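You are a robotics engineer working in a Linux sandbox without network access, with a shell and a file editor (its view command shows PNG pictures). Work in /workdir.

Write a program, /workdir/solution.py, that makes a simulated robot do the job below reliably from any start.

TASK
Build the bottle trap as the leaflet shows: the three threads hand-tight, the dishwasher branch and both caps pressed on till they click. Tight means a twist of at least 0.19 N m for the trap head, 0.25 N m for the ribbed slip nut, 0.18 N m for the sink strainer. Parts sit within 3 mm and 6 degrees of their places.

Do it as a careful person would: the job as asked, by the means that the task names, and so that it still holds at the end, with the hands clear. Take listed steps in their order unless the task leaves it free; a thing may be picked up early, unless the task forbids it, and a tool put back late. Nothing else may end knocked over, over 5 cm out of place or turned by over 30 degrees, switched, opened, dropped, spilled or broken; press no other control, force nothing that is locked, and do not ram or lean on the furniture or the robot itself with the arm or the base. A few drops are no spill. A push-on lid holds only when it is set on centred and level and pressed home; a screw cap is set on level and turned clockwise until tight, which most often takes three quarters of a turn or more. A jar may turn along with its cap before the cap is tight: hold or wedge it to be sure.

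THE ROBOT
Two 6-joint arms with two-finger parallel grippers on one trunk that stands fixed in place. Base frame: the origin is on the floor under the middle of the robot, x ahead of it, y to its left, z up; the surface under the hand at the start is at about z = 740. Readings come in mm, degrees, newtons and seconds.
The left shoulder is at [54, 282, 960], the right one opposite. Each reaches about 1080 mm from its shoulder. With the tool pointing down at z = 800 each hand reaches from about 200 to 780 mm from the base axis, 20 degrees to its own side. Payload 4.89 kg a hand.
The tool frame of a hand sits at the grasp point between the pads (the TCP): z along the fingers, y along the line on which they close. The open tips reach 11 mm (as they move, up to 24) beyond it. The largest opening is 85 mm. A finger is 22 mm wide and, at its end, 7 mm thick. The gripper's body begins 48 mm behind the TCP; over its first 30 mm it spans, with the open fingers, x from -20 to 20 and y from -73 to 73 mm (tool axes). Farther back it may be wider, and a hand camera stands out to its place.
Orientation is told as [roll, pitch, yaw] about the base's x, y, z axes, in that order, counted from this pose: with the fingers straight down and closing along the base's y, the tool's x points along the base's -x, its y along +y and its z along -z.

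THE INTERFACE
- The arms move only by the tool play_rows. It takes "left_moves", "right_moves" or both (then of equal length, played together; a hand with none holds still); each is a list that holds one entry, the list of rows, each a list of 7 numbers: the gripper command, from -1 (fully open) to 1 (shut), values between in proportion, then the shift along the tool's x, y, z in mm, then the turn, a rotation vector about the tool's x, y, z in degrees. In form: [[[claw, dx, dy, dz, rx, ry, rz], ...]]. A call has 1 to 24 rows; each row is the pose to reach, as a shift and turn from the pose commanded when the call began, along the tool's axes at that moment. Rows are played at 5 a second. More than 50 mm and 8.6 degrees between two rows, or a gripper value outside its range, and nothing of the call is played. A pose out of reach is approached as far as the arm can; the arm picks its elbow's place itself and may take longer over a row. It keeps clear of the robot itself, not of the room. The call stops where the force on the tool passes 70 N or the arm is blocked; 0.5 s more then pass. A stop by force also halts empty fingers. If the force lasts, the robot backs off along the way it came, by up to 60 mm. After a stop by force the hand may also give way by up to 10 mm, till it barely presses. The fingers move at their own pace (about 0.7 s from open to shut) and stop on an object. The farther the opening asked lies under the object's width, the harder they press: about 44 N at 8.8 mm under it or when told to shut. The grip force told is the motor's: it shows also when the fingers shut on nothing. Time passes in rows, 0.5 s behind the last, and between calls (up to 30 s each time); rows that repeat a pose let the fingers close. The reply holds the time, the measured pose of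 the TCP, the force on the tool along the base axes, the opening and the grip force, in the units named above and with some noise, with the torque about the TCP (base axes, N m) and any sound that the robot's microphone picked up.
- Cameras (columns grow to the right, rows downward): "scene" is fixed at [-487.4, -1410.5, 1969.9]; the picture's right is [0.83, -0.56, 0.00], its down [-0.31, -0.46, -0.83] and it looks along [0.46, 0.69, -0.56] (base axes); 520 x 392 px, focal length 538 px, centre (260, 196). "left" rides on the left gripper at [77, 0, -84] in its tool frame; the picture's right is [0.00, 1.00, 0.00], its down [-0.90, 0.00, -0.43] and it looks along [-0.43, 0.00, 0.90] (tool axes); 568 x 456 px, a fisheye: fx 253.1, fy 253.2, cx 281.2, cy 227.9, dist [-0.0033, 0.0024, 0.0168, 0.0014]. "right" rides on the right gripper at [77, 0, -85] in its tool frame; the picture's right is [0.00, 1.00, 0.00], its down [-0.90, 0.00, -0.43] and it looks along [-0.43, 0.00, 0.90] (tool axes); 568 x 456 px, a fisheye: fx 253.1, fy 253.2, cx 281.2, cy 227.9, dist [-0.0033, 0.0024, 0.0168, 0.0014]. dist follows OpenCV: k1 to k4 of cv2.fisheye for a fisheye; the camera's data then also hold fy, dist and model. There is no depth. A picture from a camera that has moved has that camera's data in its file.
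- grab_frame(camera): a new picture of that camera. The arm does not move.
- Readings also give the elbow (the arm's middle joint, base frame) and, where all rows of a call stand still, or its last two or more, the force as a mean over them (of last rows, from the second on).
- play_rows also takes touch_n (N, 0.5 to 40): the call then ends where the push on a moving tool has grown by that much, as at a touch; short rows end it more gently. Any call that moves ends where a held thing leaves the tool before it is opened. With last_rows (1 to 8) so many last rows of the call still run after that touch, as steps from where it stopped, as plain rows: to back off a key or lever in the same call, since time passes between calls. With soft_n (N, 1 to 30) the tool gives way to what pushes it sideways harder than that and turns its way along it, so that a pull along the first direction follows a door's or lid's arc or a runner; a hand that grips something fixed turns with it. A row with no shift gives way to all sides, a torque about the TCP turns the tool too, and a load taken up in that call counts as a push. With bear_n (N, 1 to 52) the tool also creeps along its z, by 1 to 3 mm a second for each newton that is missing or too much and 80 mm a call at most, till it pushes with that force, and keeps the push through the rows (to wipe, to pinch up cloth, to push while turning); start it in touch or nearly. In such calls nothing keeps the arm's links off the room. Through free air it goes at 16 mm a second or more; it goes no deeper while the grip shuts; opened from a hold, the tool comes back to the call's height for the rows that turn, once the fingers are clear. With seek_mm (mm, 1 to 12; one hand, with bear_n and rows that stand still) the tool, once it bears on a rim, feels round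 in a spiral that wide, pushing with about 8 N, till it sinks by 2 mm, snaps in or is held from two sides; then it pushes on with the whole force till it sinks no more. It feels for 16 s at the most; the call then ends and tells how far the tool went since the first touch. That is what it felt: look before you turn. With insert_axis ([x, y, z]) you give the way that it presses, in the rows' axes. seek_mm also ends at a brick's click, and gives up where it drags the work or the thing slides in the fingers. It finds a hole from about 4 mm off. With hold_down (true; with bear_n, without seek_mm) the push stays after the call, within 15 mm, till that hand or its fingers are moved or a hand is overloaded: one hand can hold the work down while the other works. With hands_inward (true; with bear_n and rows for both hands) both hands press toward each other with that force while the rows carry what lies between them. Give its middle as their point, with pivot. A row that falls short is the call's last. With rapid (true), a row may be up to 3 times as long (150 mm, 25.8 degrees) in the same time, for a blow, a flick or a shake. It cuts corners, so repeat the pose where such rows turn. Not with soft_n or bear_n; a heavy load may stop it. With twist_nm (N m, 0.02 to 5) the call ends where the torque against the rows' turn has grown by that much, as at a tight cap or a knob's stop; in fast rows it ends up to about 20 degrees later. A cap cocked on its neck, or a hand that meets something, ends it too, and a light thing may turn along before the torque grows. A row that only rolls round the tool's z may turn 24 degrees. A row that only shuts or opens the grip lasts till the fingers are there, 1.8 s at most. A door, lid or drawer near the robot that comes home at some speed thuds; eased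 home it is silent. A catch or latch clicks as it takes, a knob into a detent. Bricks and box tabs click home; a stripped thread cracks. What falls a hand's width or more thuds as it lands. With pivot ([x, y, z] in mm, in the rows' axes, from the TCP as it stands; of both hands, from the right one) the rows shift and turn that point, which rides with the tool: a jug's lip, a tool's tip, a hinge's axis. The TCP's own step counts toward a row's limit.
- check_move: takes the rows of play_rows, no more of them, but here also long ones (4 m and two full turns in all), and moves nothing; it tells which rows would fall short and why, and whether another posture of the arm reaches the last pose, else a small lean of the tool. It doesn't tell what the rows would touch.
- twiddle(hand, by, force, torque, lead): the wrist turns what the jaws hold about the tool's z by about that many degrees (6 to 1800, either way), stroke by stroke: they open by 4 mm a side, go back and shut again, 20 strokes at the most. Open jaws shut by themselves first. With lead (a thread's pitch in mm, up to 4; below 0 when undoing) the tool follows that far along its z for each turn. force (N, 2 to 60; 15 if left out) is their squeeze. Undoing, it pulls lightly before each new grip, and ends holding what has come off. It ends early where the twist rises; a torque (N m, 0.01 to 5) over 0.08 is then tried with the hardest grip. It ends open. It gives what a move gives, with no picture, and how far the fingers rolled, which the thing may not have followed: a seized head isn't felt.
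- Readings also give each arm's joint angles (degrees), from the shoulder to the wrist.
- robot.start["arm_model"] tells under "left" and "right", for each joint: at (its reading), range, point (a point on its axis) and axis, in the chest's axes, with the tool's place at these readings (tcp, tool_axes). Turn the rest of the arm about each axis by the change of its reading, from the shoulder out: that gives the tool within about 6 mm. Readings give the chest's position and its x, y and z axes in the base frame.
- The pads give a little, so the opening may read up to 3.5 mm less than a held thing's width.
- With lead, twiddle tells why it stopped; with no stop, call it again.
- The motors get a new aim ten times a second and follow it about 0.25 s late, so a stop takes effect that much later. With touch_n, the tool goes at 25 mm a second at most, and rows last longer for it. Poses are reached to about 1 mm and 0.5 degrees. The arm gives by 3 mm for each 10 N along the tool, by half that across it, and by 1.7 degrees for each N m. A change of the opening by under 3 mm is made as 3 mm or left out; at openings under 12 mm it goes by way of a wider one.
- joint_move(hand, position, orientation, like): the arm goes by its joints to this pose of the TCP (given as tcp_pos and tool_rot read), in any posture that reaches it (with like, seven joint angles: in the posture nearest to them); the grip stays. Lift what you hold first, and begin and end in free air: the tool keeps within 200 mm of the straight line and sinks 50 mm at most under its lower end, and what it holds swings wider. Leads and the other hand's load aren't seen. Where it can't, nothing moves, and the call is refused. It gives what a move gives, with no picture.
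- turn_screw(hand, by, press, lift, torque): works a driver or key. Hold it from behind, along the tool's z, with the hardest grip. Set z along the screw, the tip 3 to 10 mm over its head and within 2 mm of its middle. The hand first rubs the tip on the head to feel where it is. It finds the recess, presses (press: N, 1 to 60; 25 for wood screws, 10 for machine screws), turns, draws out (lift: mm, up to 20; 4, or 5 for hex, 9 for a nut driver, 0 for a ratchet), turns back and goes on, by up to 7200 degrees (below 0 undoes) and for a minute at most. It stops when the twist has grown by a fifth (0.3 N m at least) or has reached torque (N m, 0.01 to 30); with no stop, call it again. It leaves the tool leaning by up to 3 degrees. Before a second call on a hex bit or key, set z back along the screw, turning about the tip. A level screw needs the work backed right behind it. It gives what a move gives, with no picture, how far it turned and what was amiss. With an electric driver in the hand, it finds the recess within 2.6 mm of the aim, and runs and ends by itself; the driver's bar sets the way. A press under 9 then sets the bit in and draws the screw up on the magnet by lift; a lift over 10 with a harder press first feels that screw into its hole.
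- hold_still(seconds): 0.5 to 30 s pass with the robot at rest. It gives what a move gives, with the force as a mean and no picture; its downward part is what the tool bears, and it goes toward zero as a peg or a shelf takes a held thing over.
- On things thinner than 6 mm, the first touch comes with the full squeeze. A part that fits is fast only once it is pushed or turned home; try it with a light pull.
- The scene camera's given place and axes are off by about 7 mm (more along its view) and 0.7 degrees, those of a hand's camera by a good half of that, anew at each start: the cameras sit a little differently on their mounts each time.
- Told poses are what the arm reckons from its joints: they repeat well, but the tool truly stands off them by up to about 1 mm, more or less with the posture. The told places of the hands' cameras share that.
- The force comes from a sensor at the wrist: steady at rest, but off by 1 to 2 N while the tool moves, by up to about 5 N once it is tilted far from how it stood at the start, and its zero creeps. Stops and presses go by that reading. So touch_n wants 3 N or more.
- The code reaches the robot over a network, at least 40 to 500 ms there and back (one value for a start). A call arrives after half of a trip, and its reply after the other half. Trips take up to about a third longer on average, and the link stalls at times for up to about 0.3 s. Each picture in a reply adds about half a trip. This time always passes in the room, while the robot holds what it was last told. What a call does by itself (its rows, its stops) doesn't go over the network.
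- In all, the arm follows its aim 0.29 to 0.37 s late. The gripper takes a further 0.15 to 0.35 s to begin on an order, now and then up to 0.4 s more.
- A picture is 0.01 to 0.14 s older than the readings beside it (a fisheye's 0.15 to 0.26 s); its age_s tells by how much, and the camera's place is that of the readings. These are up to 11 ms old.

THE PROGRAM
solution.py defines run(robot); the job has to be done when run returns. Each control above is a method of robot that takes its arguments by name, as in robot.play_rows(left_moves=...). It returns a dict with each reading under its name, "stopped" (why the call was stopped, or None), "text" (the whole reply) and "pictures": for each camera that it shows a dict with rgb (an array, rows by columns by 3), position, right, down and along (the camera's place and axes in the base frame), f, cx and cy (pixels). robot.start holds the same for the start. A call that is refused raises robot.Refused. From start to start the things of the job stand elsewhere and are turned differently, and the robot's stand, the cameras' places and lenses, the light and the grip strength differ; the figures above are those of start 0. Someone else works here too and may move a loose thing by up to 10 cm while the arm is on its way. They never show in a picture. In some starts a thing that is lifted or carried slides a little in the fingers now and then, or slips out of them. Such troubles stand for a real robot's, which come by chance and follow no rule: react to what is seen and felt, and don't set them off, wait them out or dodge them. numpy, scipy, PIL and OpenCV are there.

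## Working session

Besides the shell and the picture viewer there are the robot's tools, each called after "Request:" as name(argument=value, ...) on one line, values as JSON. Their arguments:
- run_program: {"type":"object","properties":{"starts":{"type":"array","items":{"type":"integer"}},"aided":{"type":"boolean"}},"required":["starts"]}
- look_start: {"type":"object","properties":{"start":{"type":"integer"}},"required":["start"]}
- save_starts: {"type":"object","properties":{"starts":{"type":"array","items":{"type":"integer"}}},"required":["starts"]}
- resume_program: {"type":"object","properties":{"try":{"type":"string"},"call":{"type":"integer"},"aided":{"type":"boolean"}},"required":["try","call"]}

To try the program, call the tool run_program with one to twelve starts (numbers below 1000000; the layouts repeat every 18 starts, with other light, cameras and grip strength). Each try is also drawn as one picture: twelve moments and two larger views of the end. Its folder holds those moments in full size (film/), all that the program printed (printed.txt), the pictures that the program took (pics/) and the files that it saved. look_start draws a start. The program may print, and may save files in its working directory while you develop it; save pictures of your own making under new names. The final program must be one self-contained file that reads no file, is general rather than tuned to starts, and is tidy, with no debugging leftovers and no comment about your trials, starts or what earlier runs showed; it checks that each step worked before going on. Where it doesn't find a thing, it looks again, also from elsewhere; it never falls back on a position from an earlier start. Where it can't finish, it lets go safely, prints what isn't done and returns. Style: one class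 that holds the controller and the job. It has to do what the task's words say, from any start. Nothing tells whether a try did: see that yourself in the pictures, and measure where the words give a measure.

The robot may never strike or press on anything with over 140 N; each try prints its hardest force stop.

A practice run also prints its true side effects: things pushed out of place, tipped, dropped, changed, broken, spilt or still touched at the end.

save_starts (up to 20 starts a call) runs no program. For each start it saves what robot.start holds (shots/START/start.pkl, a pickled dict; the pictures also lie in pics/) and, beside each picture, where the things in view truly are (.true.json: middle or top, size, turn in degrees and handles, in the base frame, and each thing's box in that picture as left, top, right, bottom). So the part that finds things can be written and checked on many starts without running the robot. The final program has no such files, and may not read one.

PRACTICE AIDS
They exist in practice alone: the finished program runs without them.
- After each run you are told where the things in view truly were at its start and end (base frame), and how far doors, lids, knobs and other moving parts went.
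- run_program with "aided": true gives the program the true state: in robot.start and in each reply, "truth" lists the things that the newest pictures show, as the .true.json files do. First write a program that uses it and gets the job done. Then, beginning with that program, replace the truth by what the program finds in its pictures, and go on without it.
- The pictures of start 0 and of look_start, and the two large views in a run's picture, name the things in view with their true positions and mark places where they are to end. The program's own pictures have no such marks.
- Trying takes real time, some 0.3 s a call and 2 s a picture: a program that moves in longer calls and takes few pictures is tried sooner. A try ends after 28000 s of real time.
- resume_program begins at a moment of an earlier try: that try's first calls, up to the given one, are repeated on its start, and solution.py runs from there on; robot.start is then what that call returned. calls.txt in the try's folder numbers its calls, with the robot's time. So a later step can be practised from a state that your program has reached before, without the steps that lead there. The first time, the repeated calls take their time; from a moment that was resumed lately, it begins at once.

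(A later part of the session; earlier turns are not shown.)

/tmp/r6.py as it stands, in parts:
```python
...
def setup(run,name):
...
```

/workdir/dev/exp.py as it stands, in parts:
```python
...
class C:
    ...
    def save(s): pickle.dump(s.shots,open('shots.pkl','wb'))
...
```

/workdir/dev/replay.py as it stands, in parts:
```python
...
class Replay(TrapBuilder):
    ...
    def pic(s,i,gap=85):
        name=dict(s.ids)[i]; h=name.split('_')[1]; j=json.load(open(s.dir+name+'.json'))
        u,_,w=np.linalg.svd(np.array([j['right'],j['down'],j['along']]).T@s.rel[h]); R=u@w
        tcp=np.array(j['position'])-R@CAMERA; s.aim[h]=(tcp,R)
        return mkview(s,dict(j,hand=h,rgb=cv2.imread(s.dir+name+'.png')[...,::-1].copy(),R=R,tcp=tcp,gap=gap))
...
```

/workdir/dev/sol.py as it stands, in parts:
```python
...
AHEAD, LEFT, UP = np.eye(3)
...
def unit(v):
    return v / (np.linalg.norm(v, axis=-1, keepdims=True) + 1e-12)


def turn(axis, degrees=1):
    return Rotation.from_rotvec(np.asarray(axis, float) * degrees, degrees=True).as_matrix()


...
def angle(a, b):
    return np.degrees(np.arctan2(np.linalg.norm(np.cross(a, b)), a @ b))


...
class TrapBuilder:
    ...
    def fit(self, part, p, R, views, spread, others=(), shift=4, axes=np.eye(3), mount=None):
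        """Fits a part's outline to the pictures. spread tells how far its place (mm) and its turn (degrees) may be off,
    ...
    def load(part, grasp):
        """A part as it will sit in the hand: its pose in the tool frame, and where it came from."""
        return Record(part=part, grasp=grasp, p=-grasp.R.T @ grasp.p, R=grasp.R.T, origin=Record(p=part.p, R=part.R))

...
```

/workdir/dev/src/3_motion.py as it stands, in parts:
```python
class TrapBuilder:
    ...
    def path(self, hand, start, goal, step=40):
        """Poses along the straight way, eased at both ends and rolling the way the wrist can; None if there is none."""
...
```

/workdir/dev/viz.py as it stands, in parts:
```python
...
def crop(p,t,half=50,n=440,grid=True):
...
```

View /tmp/v.png

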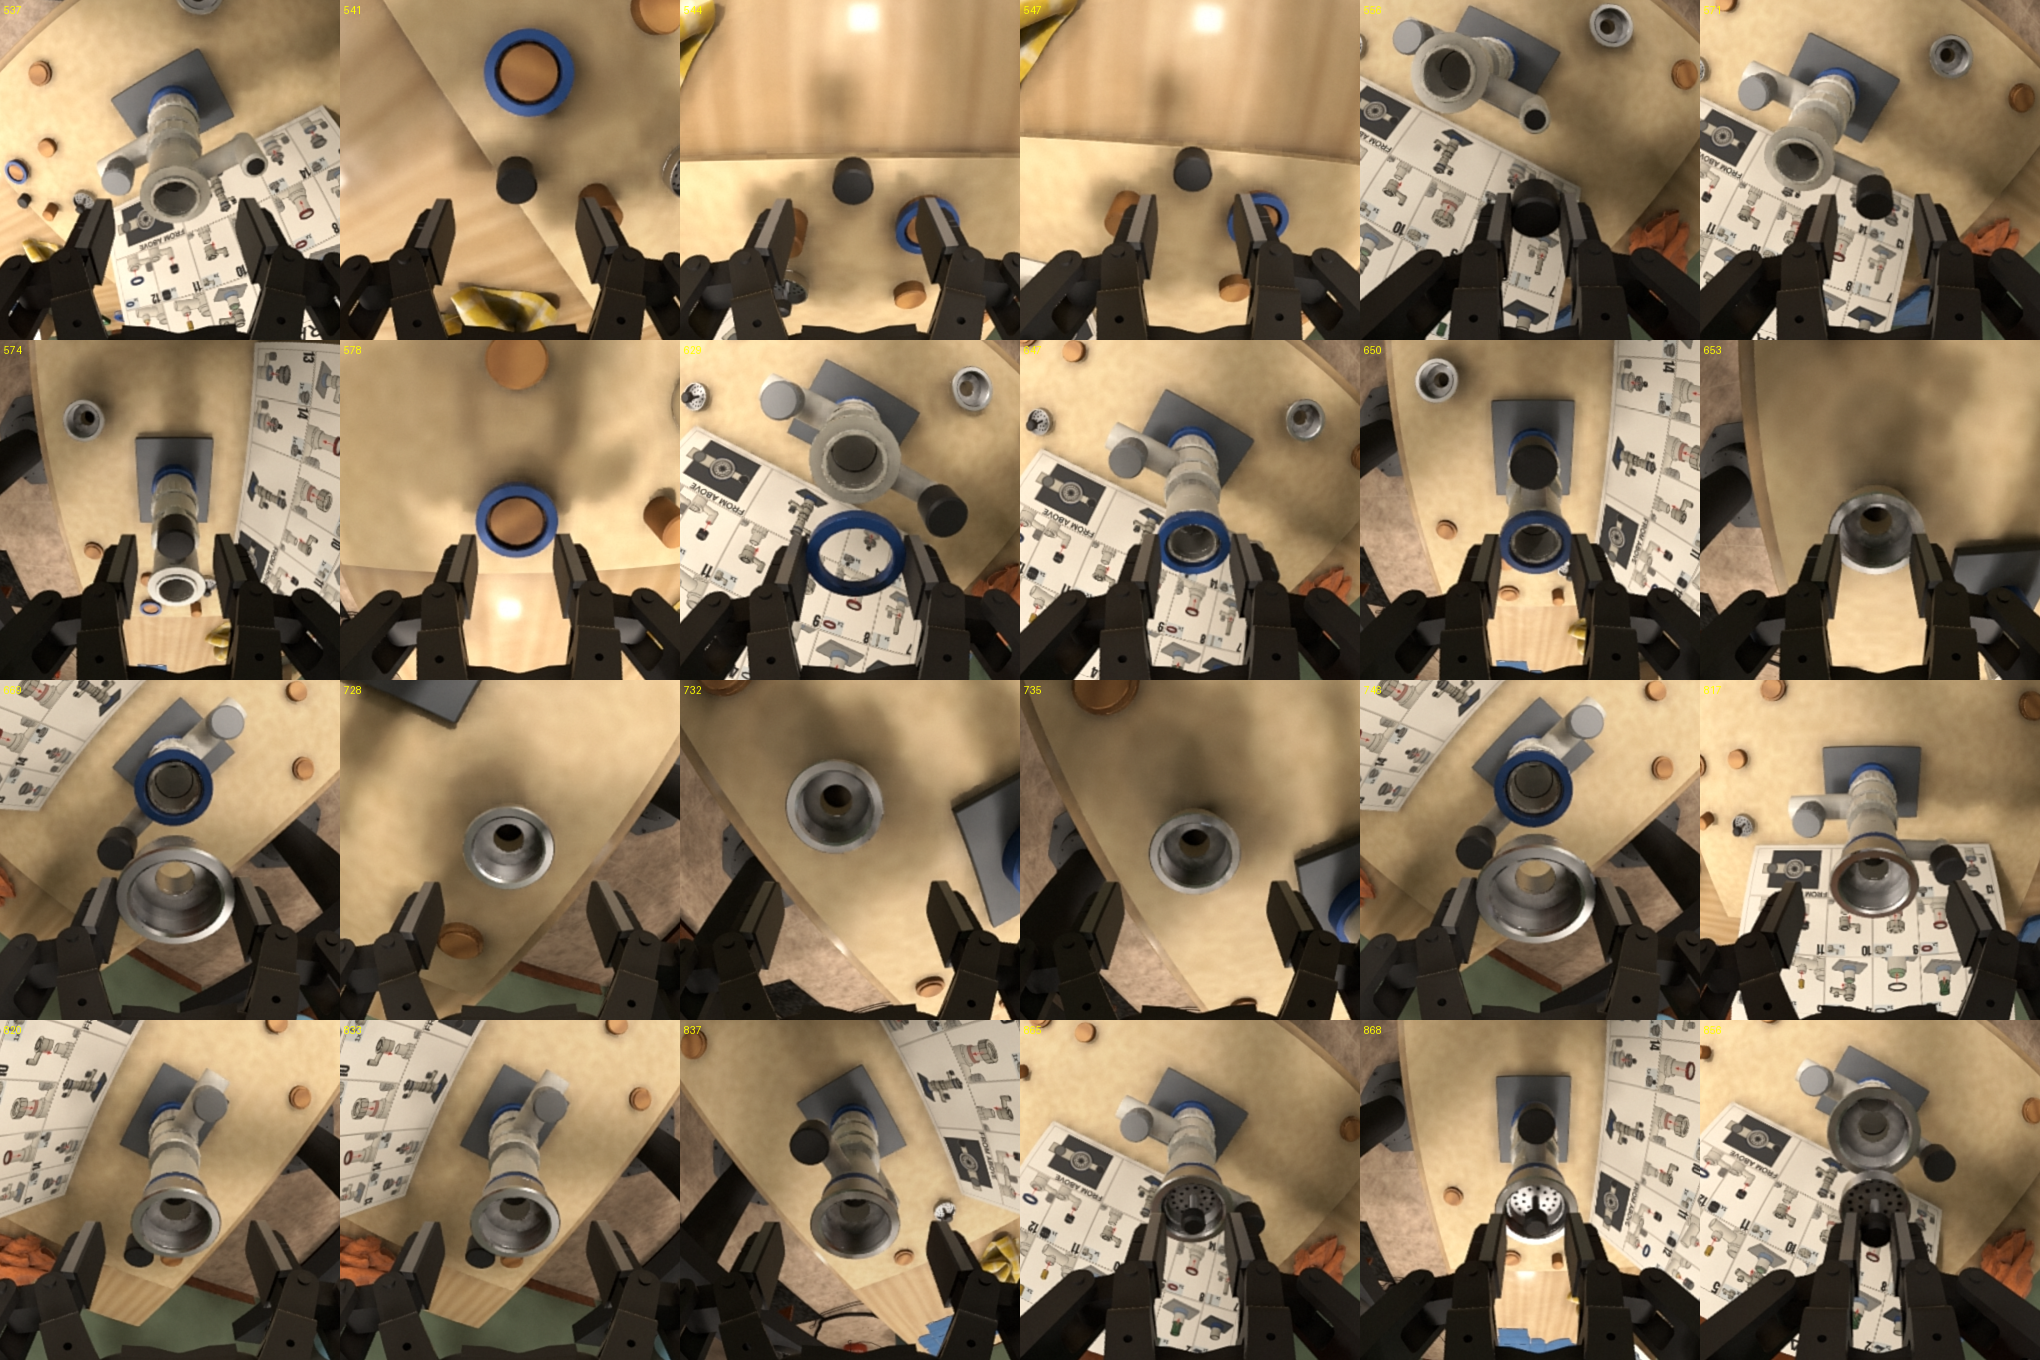

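```bash
cd /workdir; export OMP_NUM_THREADS=1; cat > /tmp/r15.py <<'EOF'
import sys; sys.path.insert(0,'/tmp')
from r6 import *
for run in sys.argv[1:]:
  c,b=setup(run,'dishwasher branch')
  seat,R=c.seat(b); top=seat+47*UP; ids=[]
  for i,n in c.ids:
    if i<480 or 'right' not in n: continue
    j=json.load(open(c.dir+n+'.json')); d=top-np.array(j['position'])
    ids.append((i,np.linalg.norm(d)<290 and angle(unit(d),np.array(j['along']))<22 and abs(j['along'][2]+0.766)<0.02))
  pairs=[];k=0
  while k<len(ids)-1:
    if ids[k][1] and ids[k+1][1]: pairs.append((ids[k][0],ids[k+1][0])); k+=2
    else: k+=1
  nut=c.parts['ribbed slip nut']; cap=c.parts['spigot cap']; gas=c.parts['strainer gasket']; st=c.parts['sink strainer']
  b.p,b.R,b.done=seat,R,True
  def h(part,views,others):
    s,Q=c.seat(part)
    f=max((c.fit(part,s+dz*UP,turn(UP,y)@Q,views,[2,2,2,0.5,0.5,3],others,shift=2) for dz in (0,1.2) for y in ((-3,0,3) if part.aim else (0,))),key=lambda f:f.support)
    return f"{part.name.split()[-1]} {f.p[2]-s[2]:+.1f}({f.support:.2f})"
  for pr in pairs:
    views=[c.pic(i,50) for i in pr]
    print(run,pr,*[h(p,views,[]) for p in (c.parts['vent cap'],b,cap,gas,st)],flush=True)
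EOF
timeout 200 python /tmp/r15.py 051_start343 051_start339 >/tmp/a.txt 2>&1 & timeout 200 python /tmp/r15.py 051_start345 051_start338; wait; cat /tmp/a.txt
```

```text
(no output)
```

```bash
cd /workdir; export OMP_NUM_THREADS=1; python - <<'EOF'
import json,numpy as np
for i in (534,537,571,574,647,650,817,820,833,837,865,868):
    j=json.load(open(f'runs/051_start343/pics/{i}_right.json')); print(i,j['position'],j['along'])
EOF
sed -i 's/abs(j\[.along.\]\[2\]+0.766)<0.02/j["along"][2]>-0.88/; s/<290/<330/' /tmp/r15.py
timeout 200 python /tmp/r15.py 051_start343 051_start339 >/tmp/a.txt 2>&1 & timeout 200 python /tmp/r15.py 051_start345 051_start338; wait; cat /tmp/a.txt
```

```text
534 [633.8, -6.5, 1105.1] [0.006, 0.5088, -0.8609]
537 [542.6, 152.7, 1104.8] [0.4413, -0.2555, -0.8603]
571 [542.3, 103.8, 1109.3] [0.4355, 0.2504, -0.8647]
574 [633.2, 262.0, 1109.5] [0.0014, -0.5048, -0.8633]
647 [543.3, 47.2, 1101.6] [0.4363, 0.2563, -0.8626]
650 [634.6, 205.8, 1102.8] [-0.0002, -0.5003, -0.8658]
817 [528.5, 101.0, 1125.9] [0.5092, 0.0008, -0.8607]
820 [688.7, 9.0, 1125.6] [-0.2562, 0.4415, -0.8599]
833 [687.0, 9.7, 1126.8] [-0.2488, 0.4355, -0.8651]
837 [688.2, 193.2, 1125.9] [-0.2547, -0.4399, -0.8612]
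865 [542.6, 49.0, 1141.8] [0.4392, 0.2516, -0.8624]
868 [633.9, 207.0, 1141.5] [-0.0019, -0.5083, -0.8611]
051_start345 (567, 570) cap +1.2(0.69) branch +0.4(0.76) cap +3.9(0.31) gasket +1.4(0.43) strainer +2.1(0.30)
051_start345 (603, 606) cap +2.6(0.62) branch +0.5(0.61) cap +1.0(0.64) gasket +0.2(0.49) strainer +1.5(0.35)
051_start345 (655, 658) cap +1.5(0.53) branch +0.9(0.55) cap +4.4(0.64) gasket +1.1(0.77) strainer -0.0(0.40)
051_start345 (735, 738) cap +0.9(0.79) branch +0.9(0.48) cap +0.9(0.67) gasket +0.8(0.61) strainer +0.3(0.63)
051_start345 (768, 771) cap +0.9(0.81) branch +1.2(0.49) cap -0.1(0.52) gasket +0.7(0.57) strainer +0.0(0.59)
051_start338 (501, 504) cap +0.6(0.56) branch +0.4(0.61) cap +5.1(0.24) gasket -1.6(0.36) strainer +0.2(0.23)
051_start338 (538, 541) cap +0.9(0.80) branch +0.3(0.50) cap +0.4(0.62) gasket +1.7(0.38) strainer -0.9(0.24)
051_start338 (593, 596) cap +0.8(0.68) branch +0.6(0.54) cap +0.0(0.00) gasket +0.7(0.70) strainer -2.3(0.32)
051_start338 (675, 678) cap +0.4(0.69) branch +0.8(0.37) cap -1.8(0.35) gasket +0.4(0.47) strainer -0.0(0.55)
051_start338 (708, 711) cap +1.0(0.71) branch +2.6(0.41) cap +1.6(0.72) gasket +0.3(0.49) strainer -0.2(0.53)
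051_start343 (534, 537) cap +0.7(0.68) branch -0.0(0.66) cap -0.1(0.26) gasket +0.9(0.38) strainer +1.8(0.23)
051_start343 (571, 574) cap -0.9(0.60) branch +0.2(0.55) cap +0.3(0.58) gasket -0.5(0.47) strainer +3.5(0.31)
051_start343 (647, 650) cap -0.4(0.47) branch +0.5(0.55) cap +4.3(0.70) gasket +0.7(0.76) strainer -2.4(0.35)
051_start343 (817, 820) cap +0.7(0.72) branch +1.0(0.37) cap +1.0(0.60) gasket +2.0(0.53) strainer +1.3(0.61)
051_start343 (833, 837) cap -0.6(0.54) branch +1.8(0.36) cap +1.6(0.61) gasket +1.7(0.52) strainer +1.2(0.59)
051_start343 (865, 868) cap +1.3(0.54) branch +2.5(0.42) cap +2.0(0.46) gasket +0.2(0.52) strainer +1.2(0.55)
051_start339 (554, 557) cap +0.8(0.70) branch +0.3(0.72) cap +3.1(0.35) gasket +1.4(0.44) strainer -0.2(0.33)
051_start339 (590, 593) cap +1.1(0.87) branch +0.3(0.64) cap +0.6(0.67) gasket +2.0(0.49) strainer -0.0(0.37)
051_start339 (643, 646) cap +1.4(0.77) branch +0.6(0.62) cap -0.4(0.00) gasket +1.1(0.69) strainer -1.6(0.44)
051_start339 (724, 727) cap +1.4(0.81) branch +1.3(0.50) cap +1.3(0.85) gasket +1.4(0.61) strainer +0.4(0.60)
051_start339 (757, 760) cap +1.2(0.65) branch +1.7(0.52) cap +1.5(0.56) gasket +2.7(0.55) strainer -0.0(0.59)
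```

```bash
cd /workdir; export OMP_NUM_THREADS=1; ls -la --time-style=full-iso runs/051_*/printed.txt runs/051_start336/solution.py | awk '{print $7,$9}'; cat > /tmp/r16.py <<'EOF'
import sys; sys.path.insert(0,'/tmp')
from r6 import *
c,b=setup('051_start343','dishwasher branch')
b.p,b.R=c.seat(b); b.done=True
for name in ('strainer gasket','spigot cap','vent cap'):
  q=c.parts[name]; s,Q=c.seat(q)
  for i in (669,746):
    v=c.pic(i,57); f=c.fit(q,s,Q,[v],[3,3,0.01,0.01,0.01,3],[],shift=3)
    print(name,i,np.round(v.position,1),np.round(f.p-s,2),round(f.support,2))
EOF
python /tmp/r16.py; python - <<'EOF'
from PIL import Image
ims=[Image.open(f'/workdir/runs/051_start343/pics/{i}_right.png').convert('RGB').crop(b).resize((560,560),Image.LANCZOS) for i,b in ((669,(190,90,390,290)),(746,(190,90,390,290)),(868,(190,130,390,330)))]
W=Image.new('RGB',(1680,560))
for k,im in enumerate(ims): W.paste(im,(560*k,0))
W.save('/tmp/v.png')
EOF
```

```text
02:47:02.897164921 runs/051_start336/printed.txt
02:07:42.109041744 runs/051_start336/solution.py
02:49:30.857158276 runs/051_start337/printed.txt
02:45:40.838704884 runs/051_start338/printed.txt
02:48:36.393160722 runs/051_start339/printed.txt
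02:15:39.453249504 runs/051_start340/printed.txt
02:55:38.493141766 runs/051_start341/printed.txt
03:03:17.485121153 runs/051_start342/printed.txt
02:57:14.141137471 runs/051_start343/printed.txt
02:56:50.909138514 runs/051_start344/printed.txt
02:53:48.465146707 runs/051_start345/printed.txt
strainer gasket 669 [ 660.2   74.1 1126.8] [-0.45  0.58 -0.  ] 0.93
strainer gasket 746 [ 660.2   75.2 1126.3] [-1.13  1.76  0.  ] 0.89
spigot cap 669 [ 660.2   74.1 1126.8] [-0.76  0.47  0.  ] 0.64
spigot cap 746 [ 660.2   75.2 1126.3] [0.06 0.67 0.  ] 0.6
vent cap 669 [ 660.2   74.1 1126.8] [-1.09  0.52  0.  ] 0.86
vent cap 746 [ 660.2   75.2 1126.3] [-1.11  0.98  0.  ] 0.81
```

View /tmp/v.png

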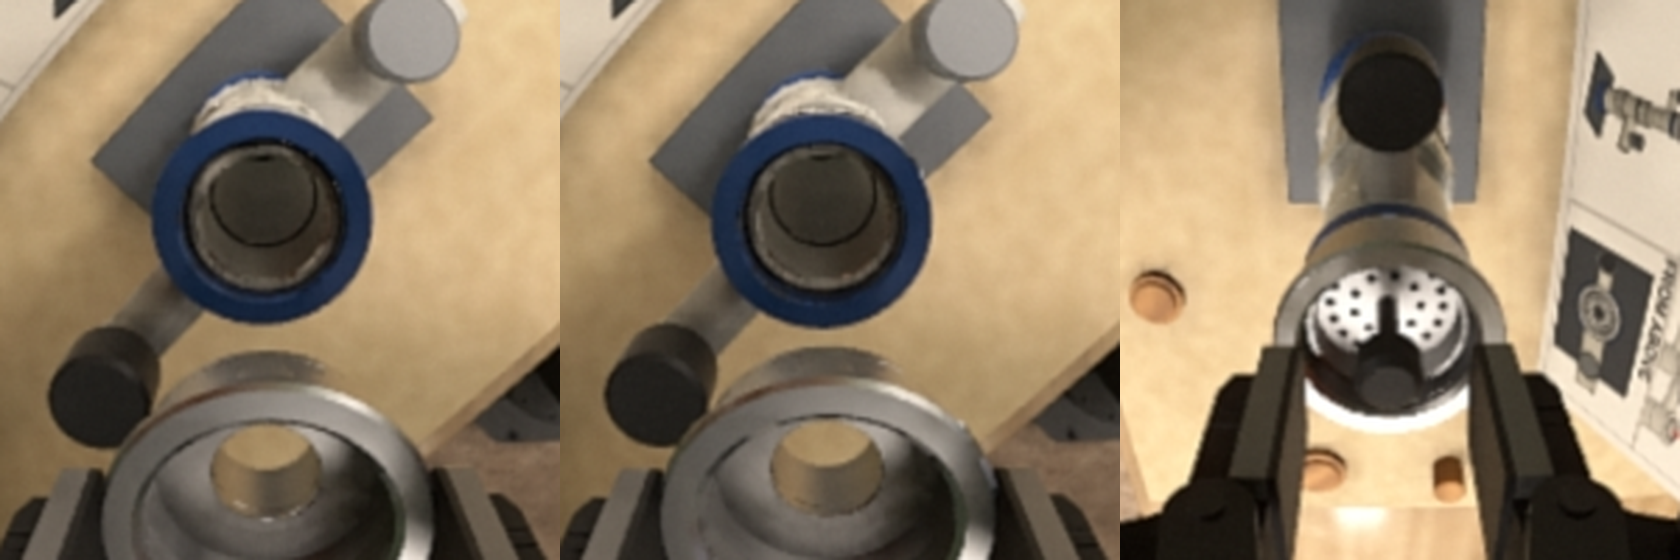

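```bash
cd /workdir; cmp solution.py runs/051_start336/solution.py && echo "same as tested"; awk 'length>130' solution.py | wc -l; grep -n "^import\|^from\|^class \|open(\|truth\|pickle\|imwrite" solution.py
```

```text
same as tested
0
7:from itertools import product
8:from types import SimpleNamespace as Record
10:import cv2
11:import numpy as np
12:from scipy.ndimage import maximum_filter
13:from scipy.spatial.transform import Rotation
283:class TrapBuilder:
```

View /workdir/runs/051_start342/film.png

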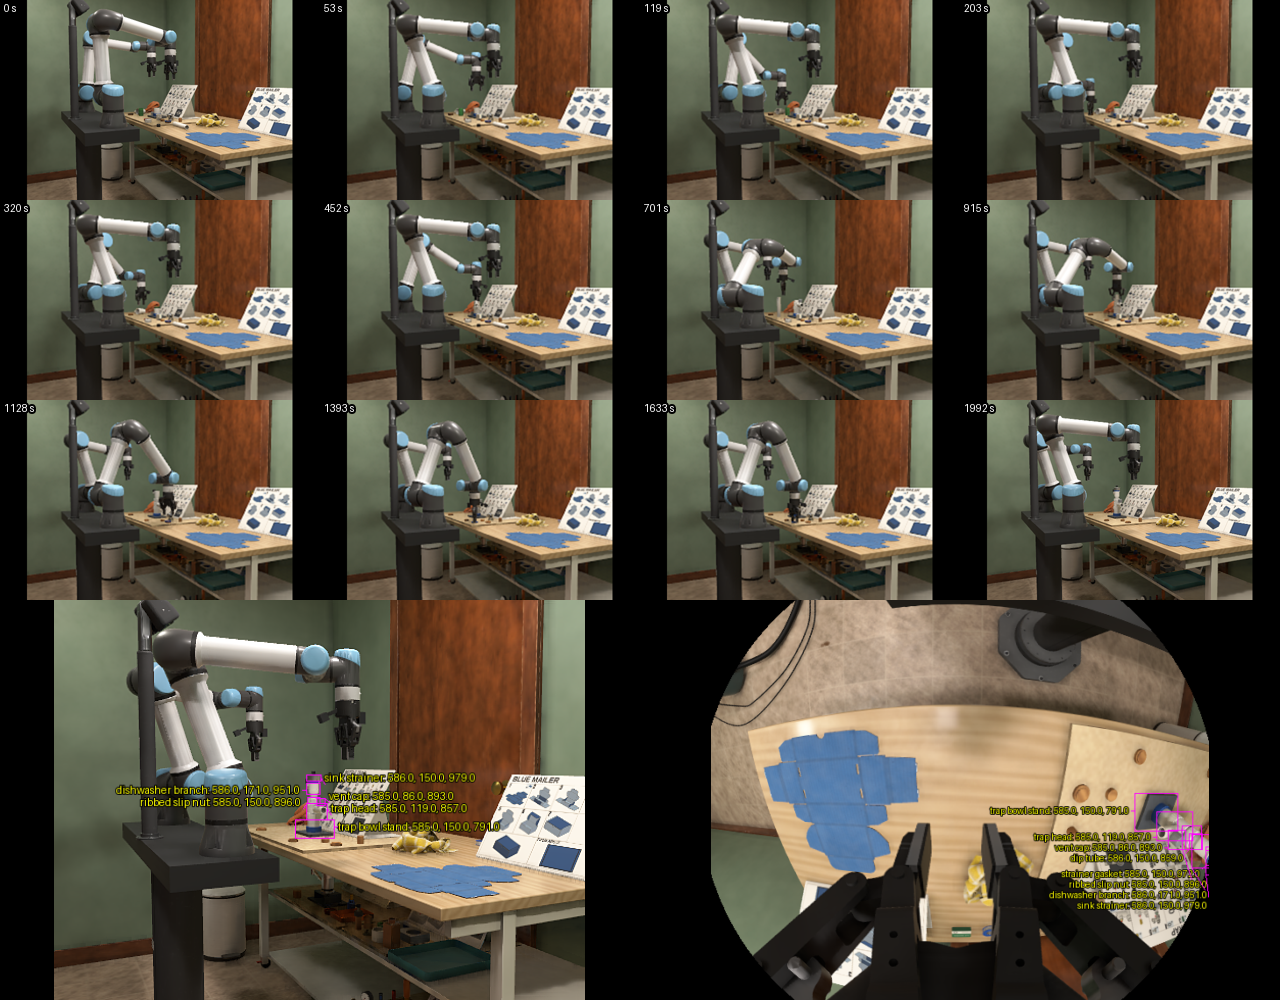

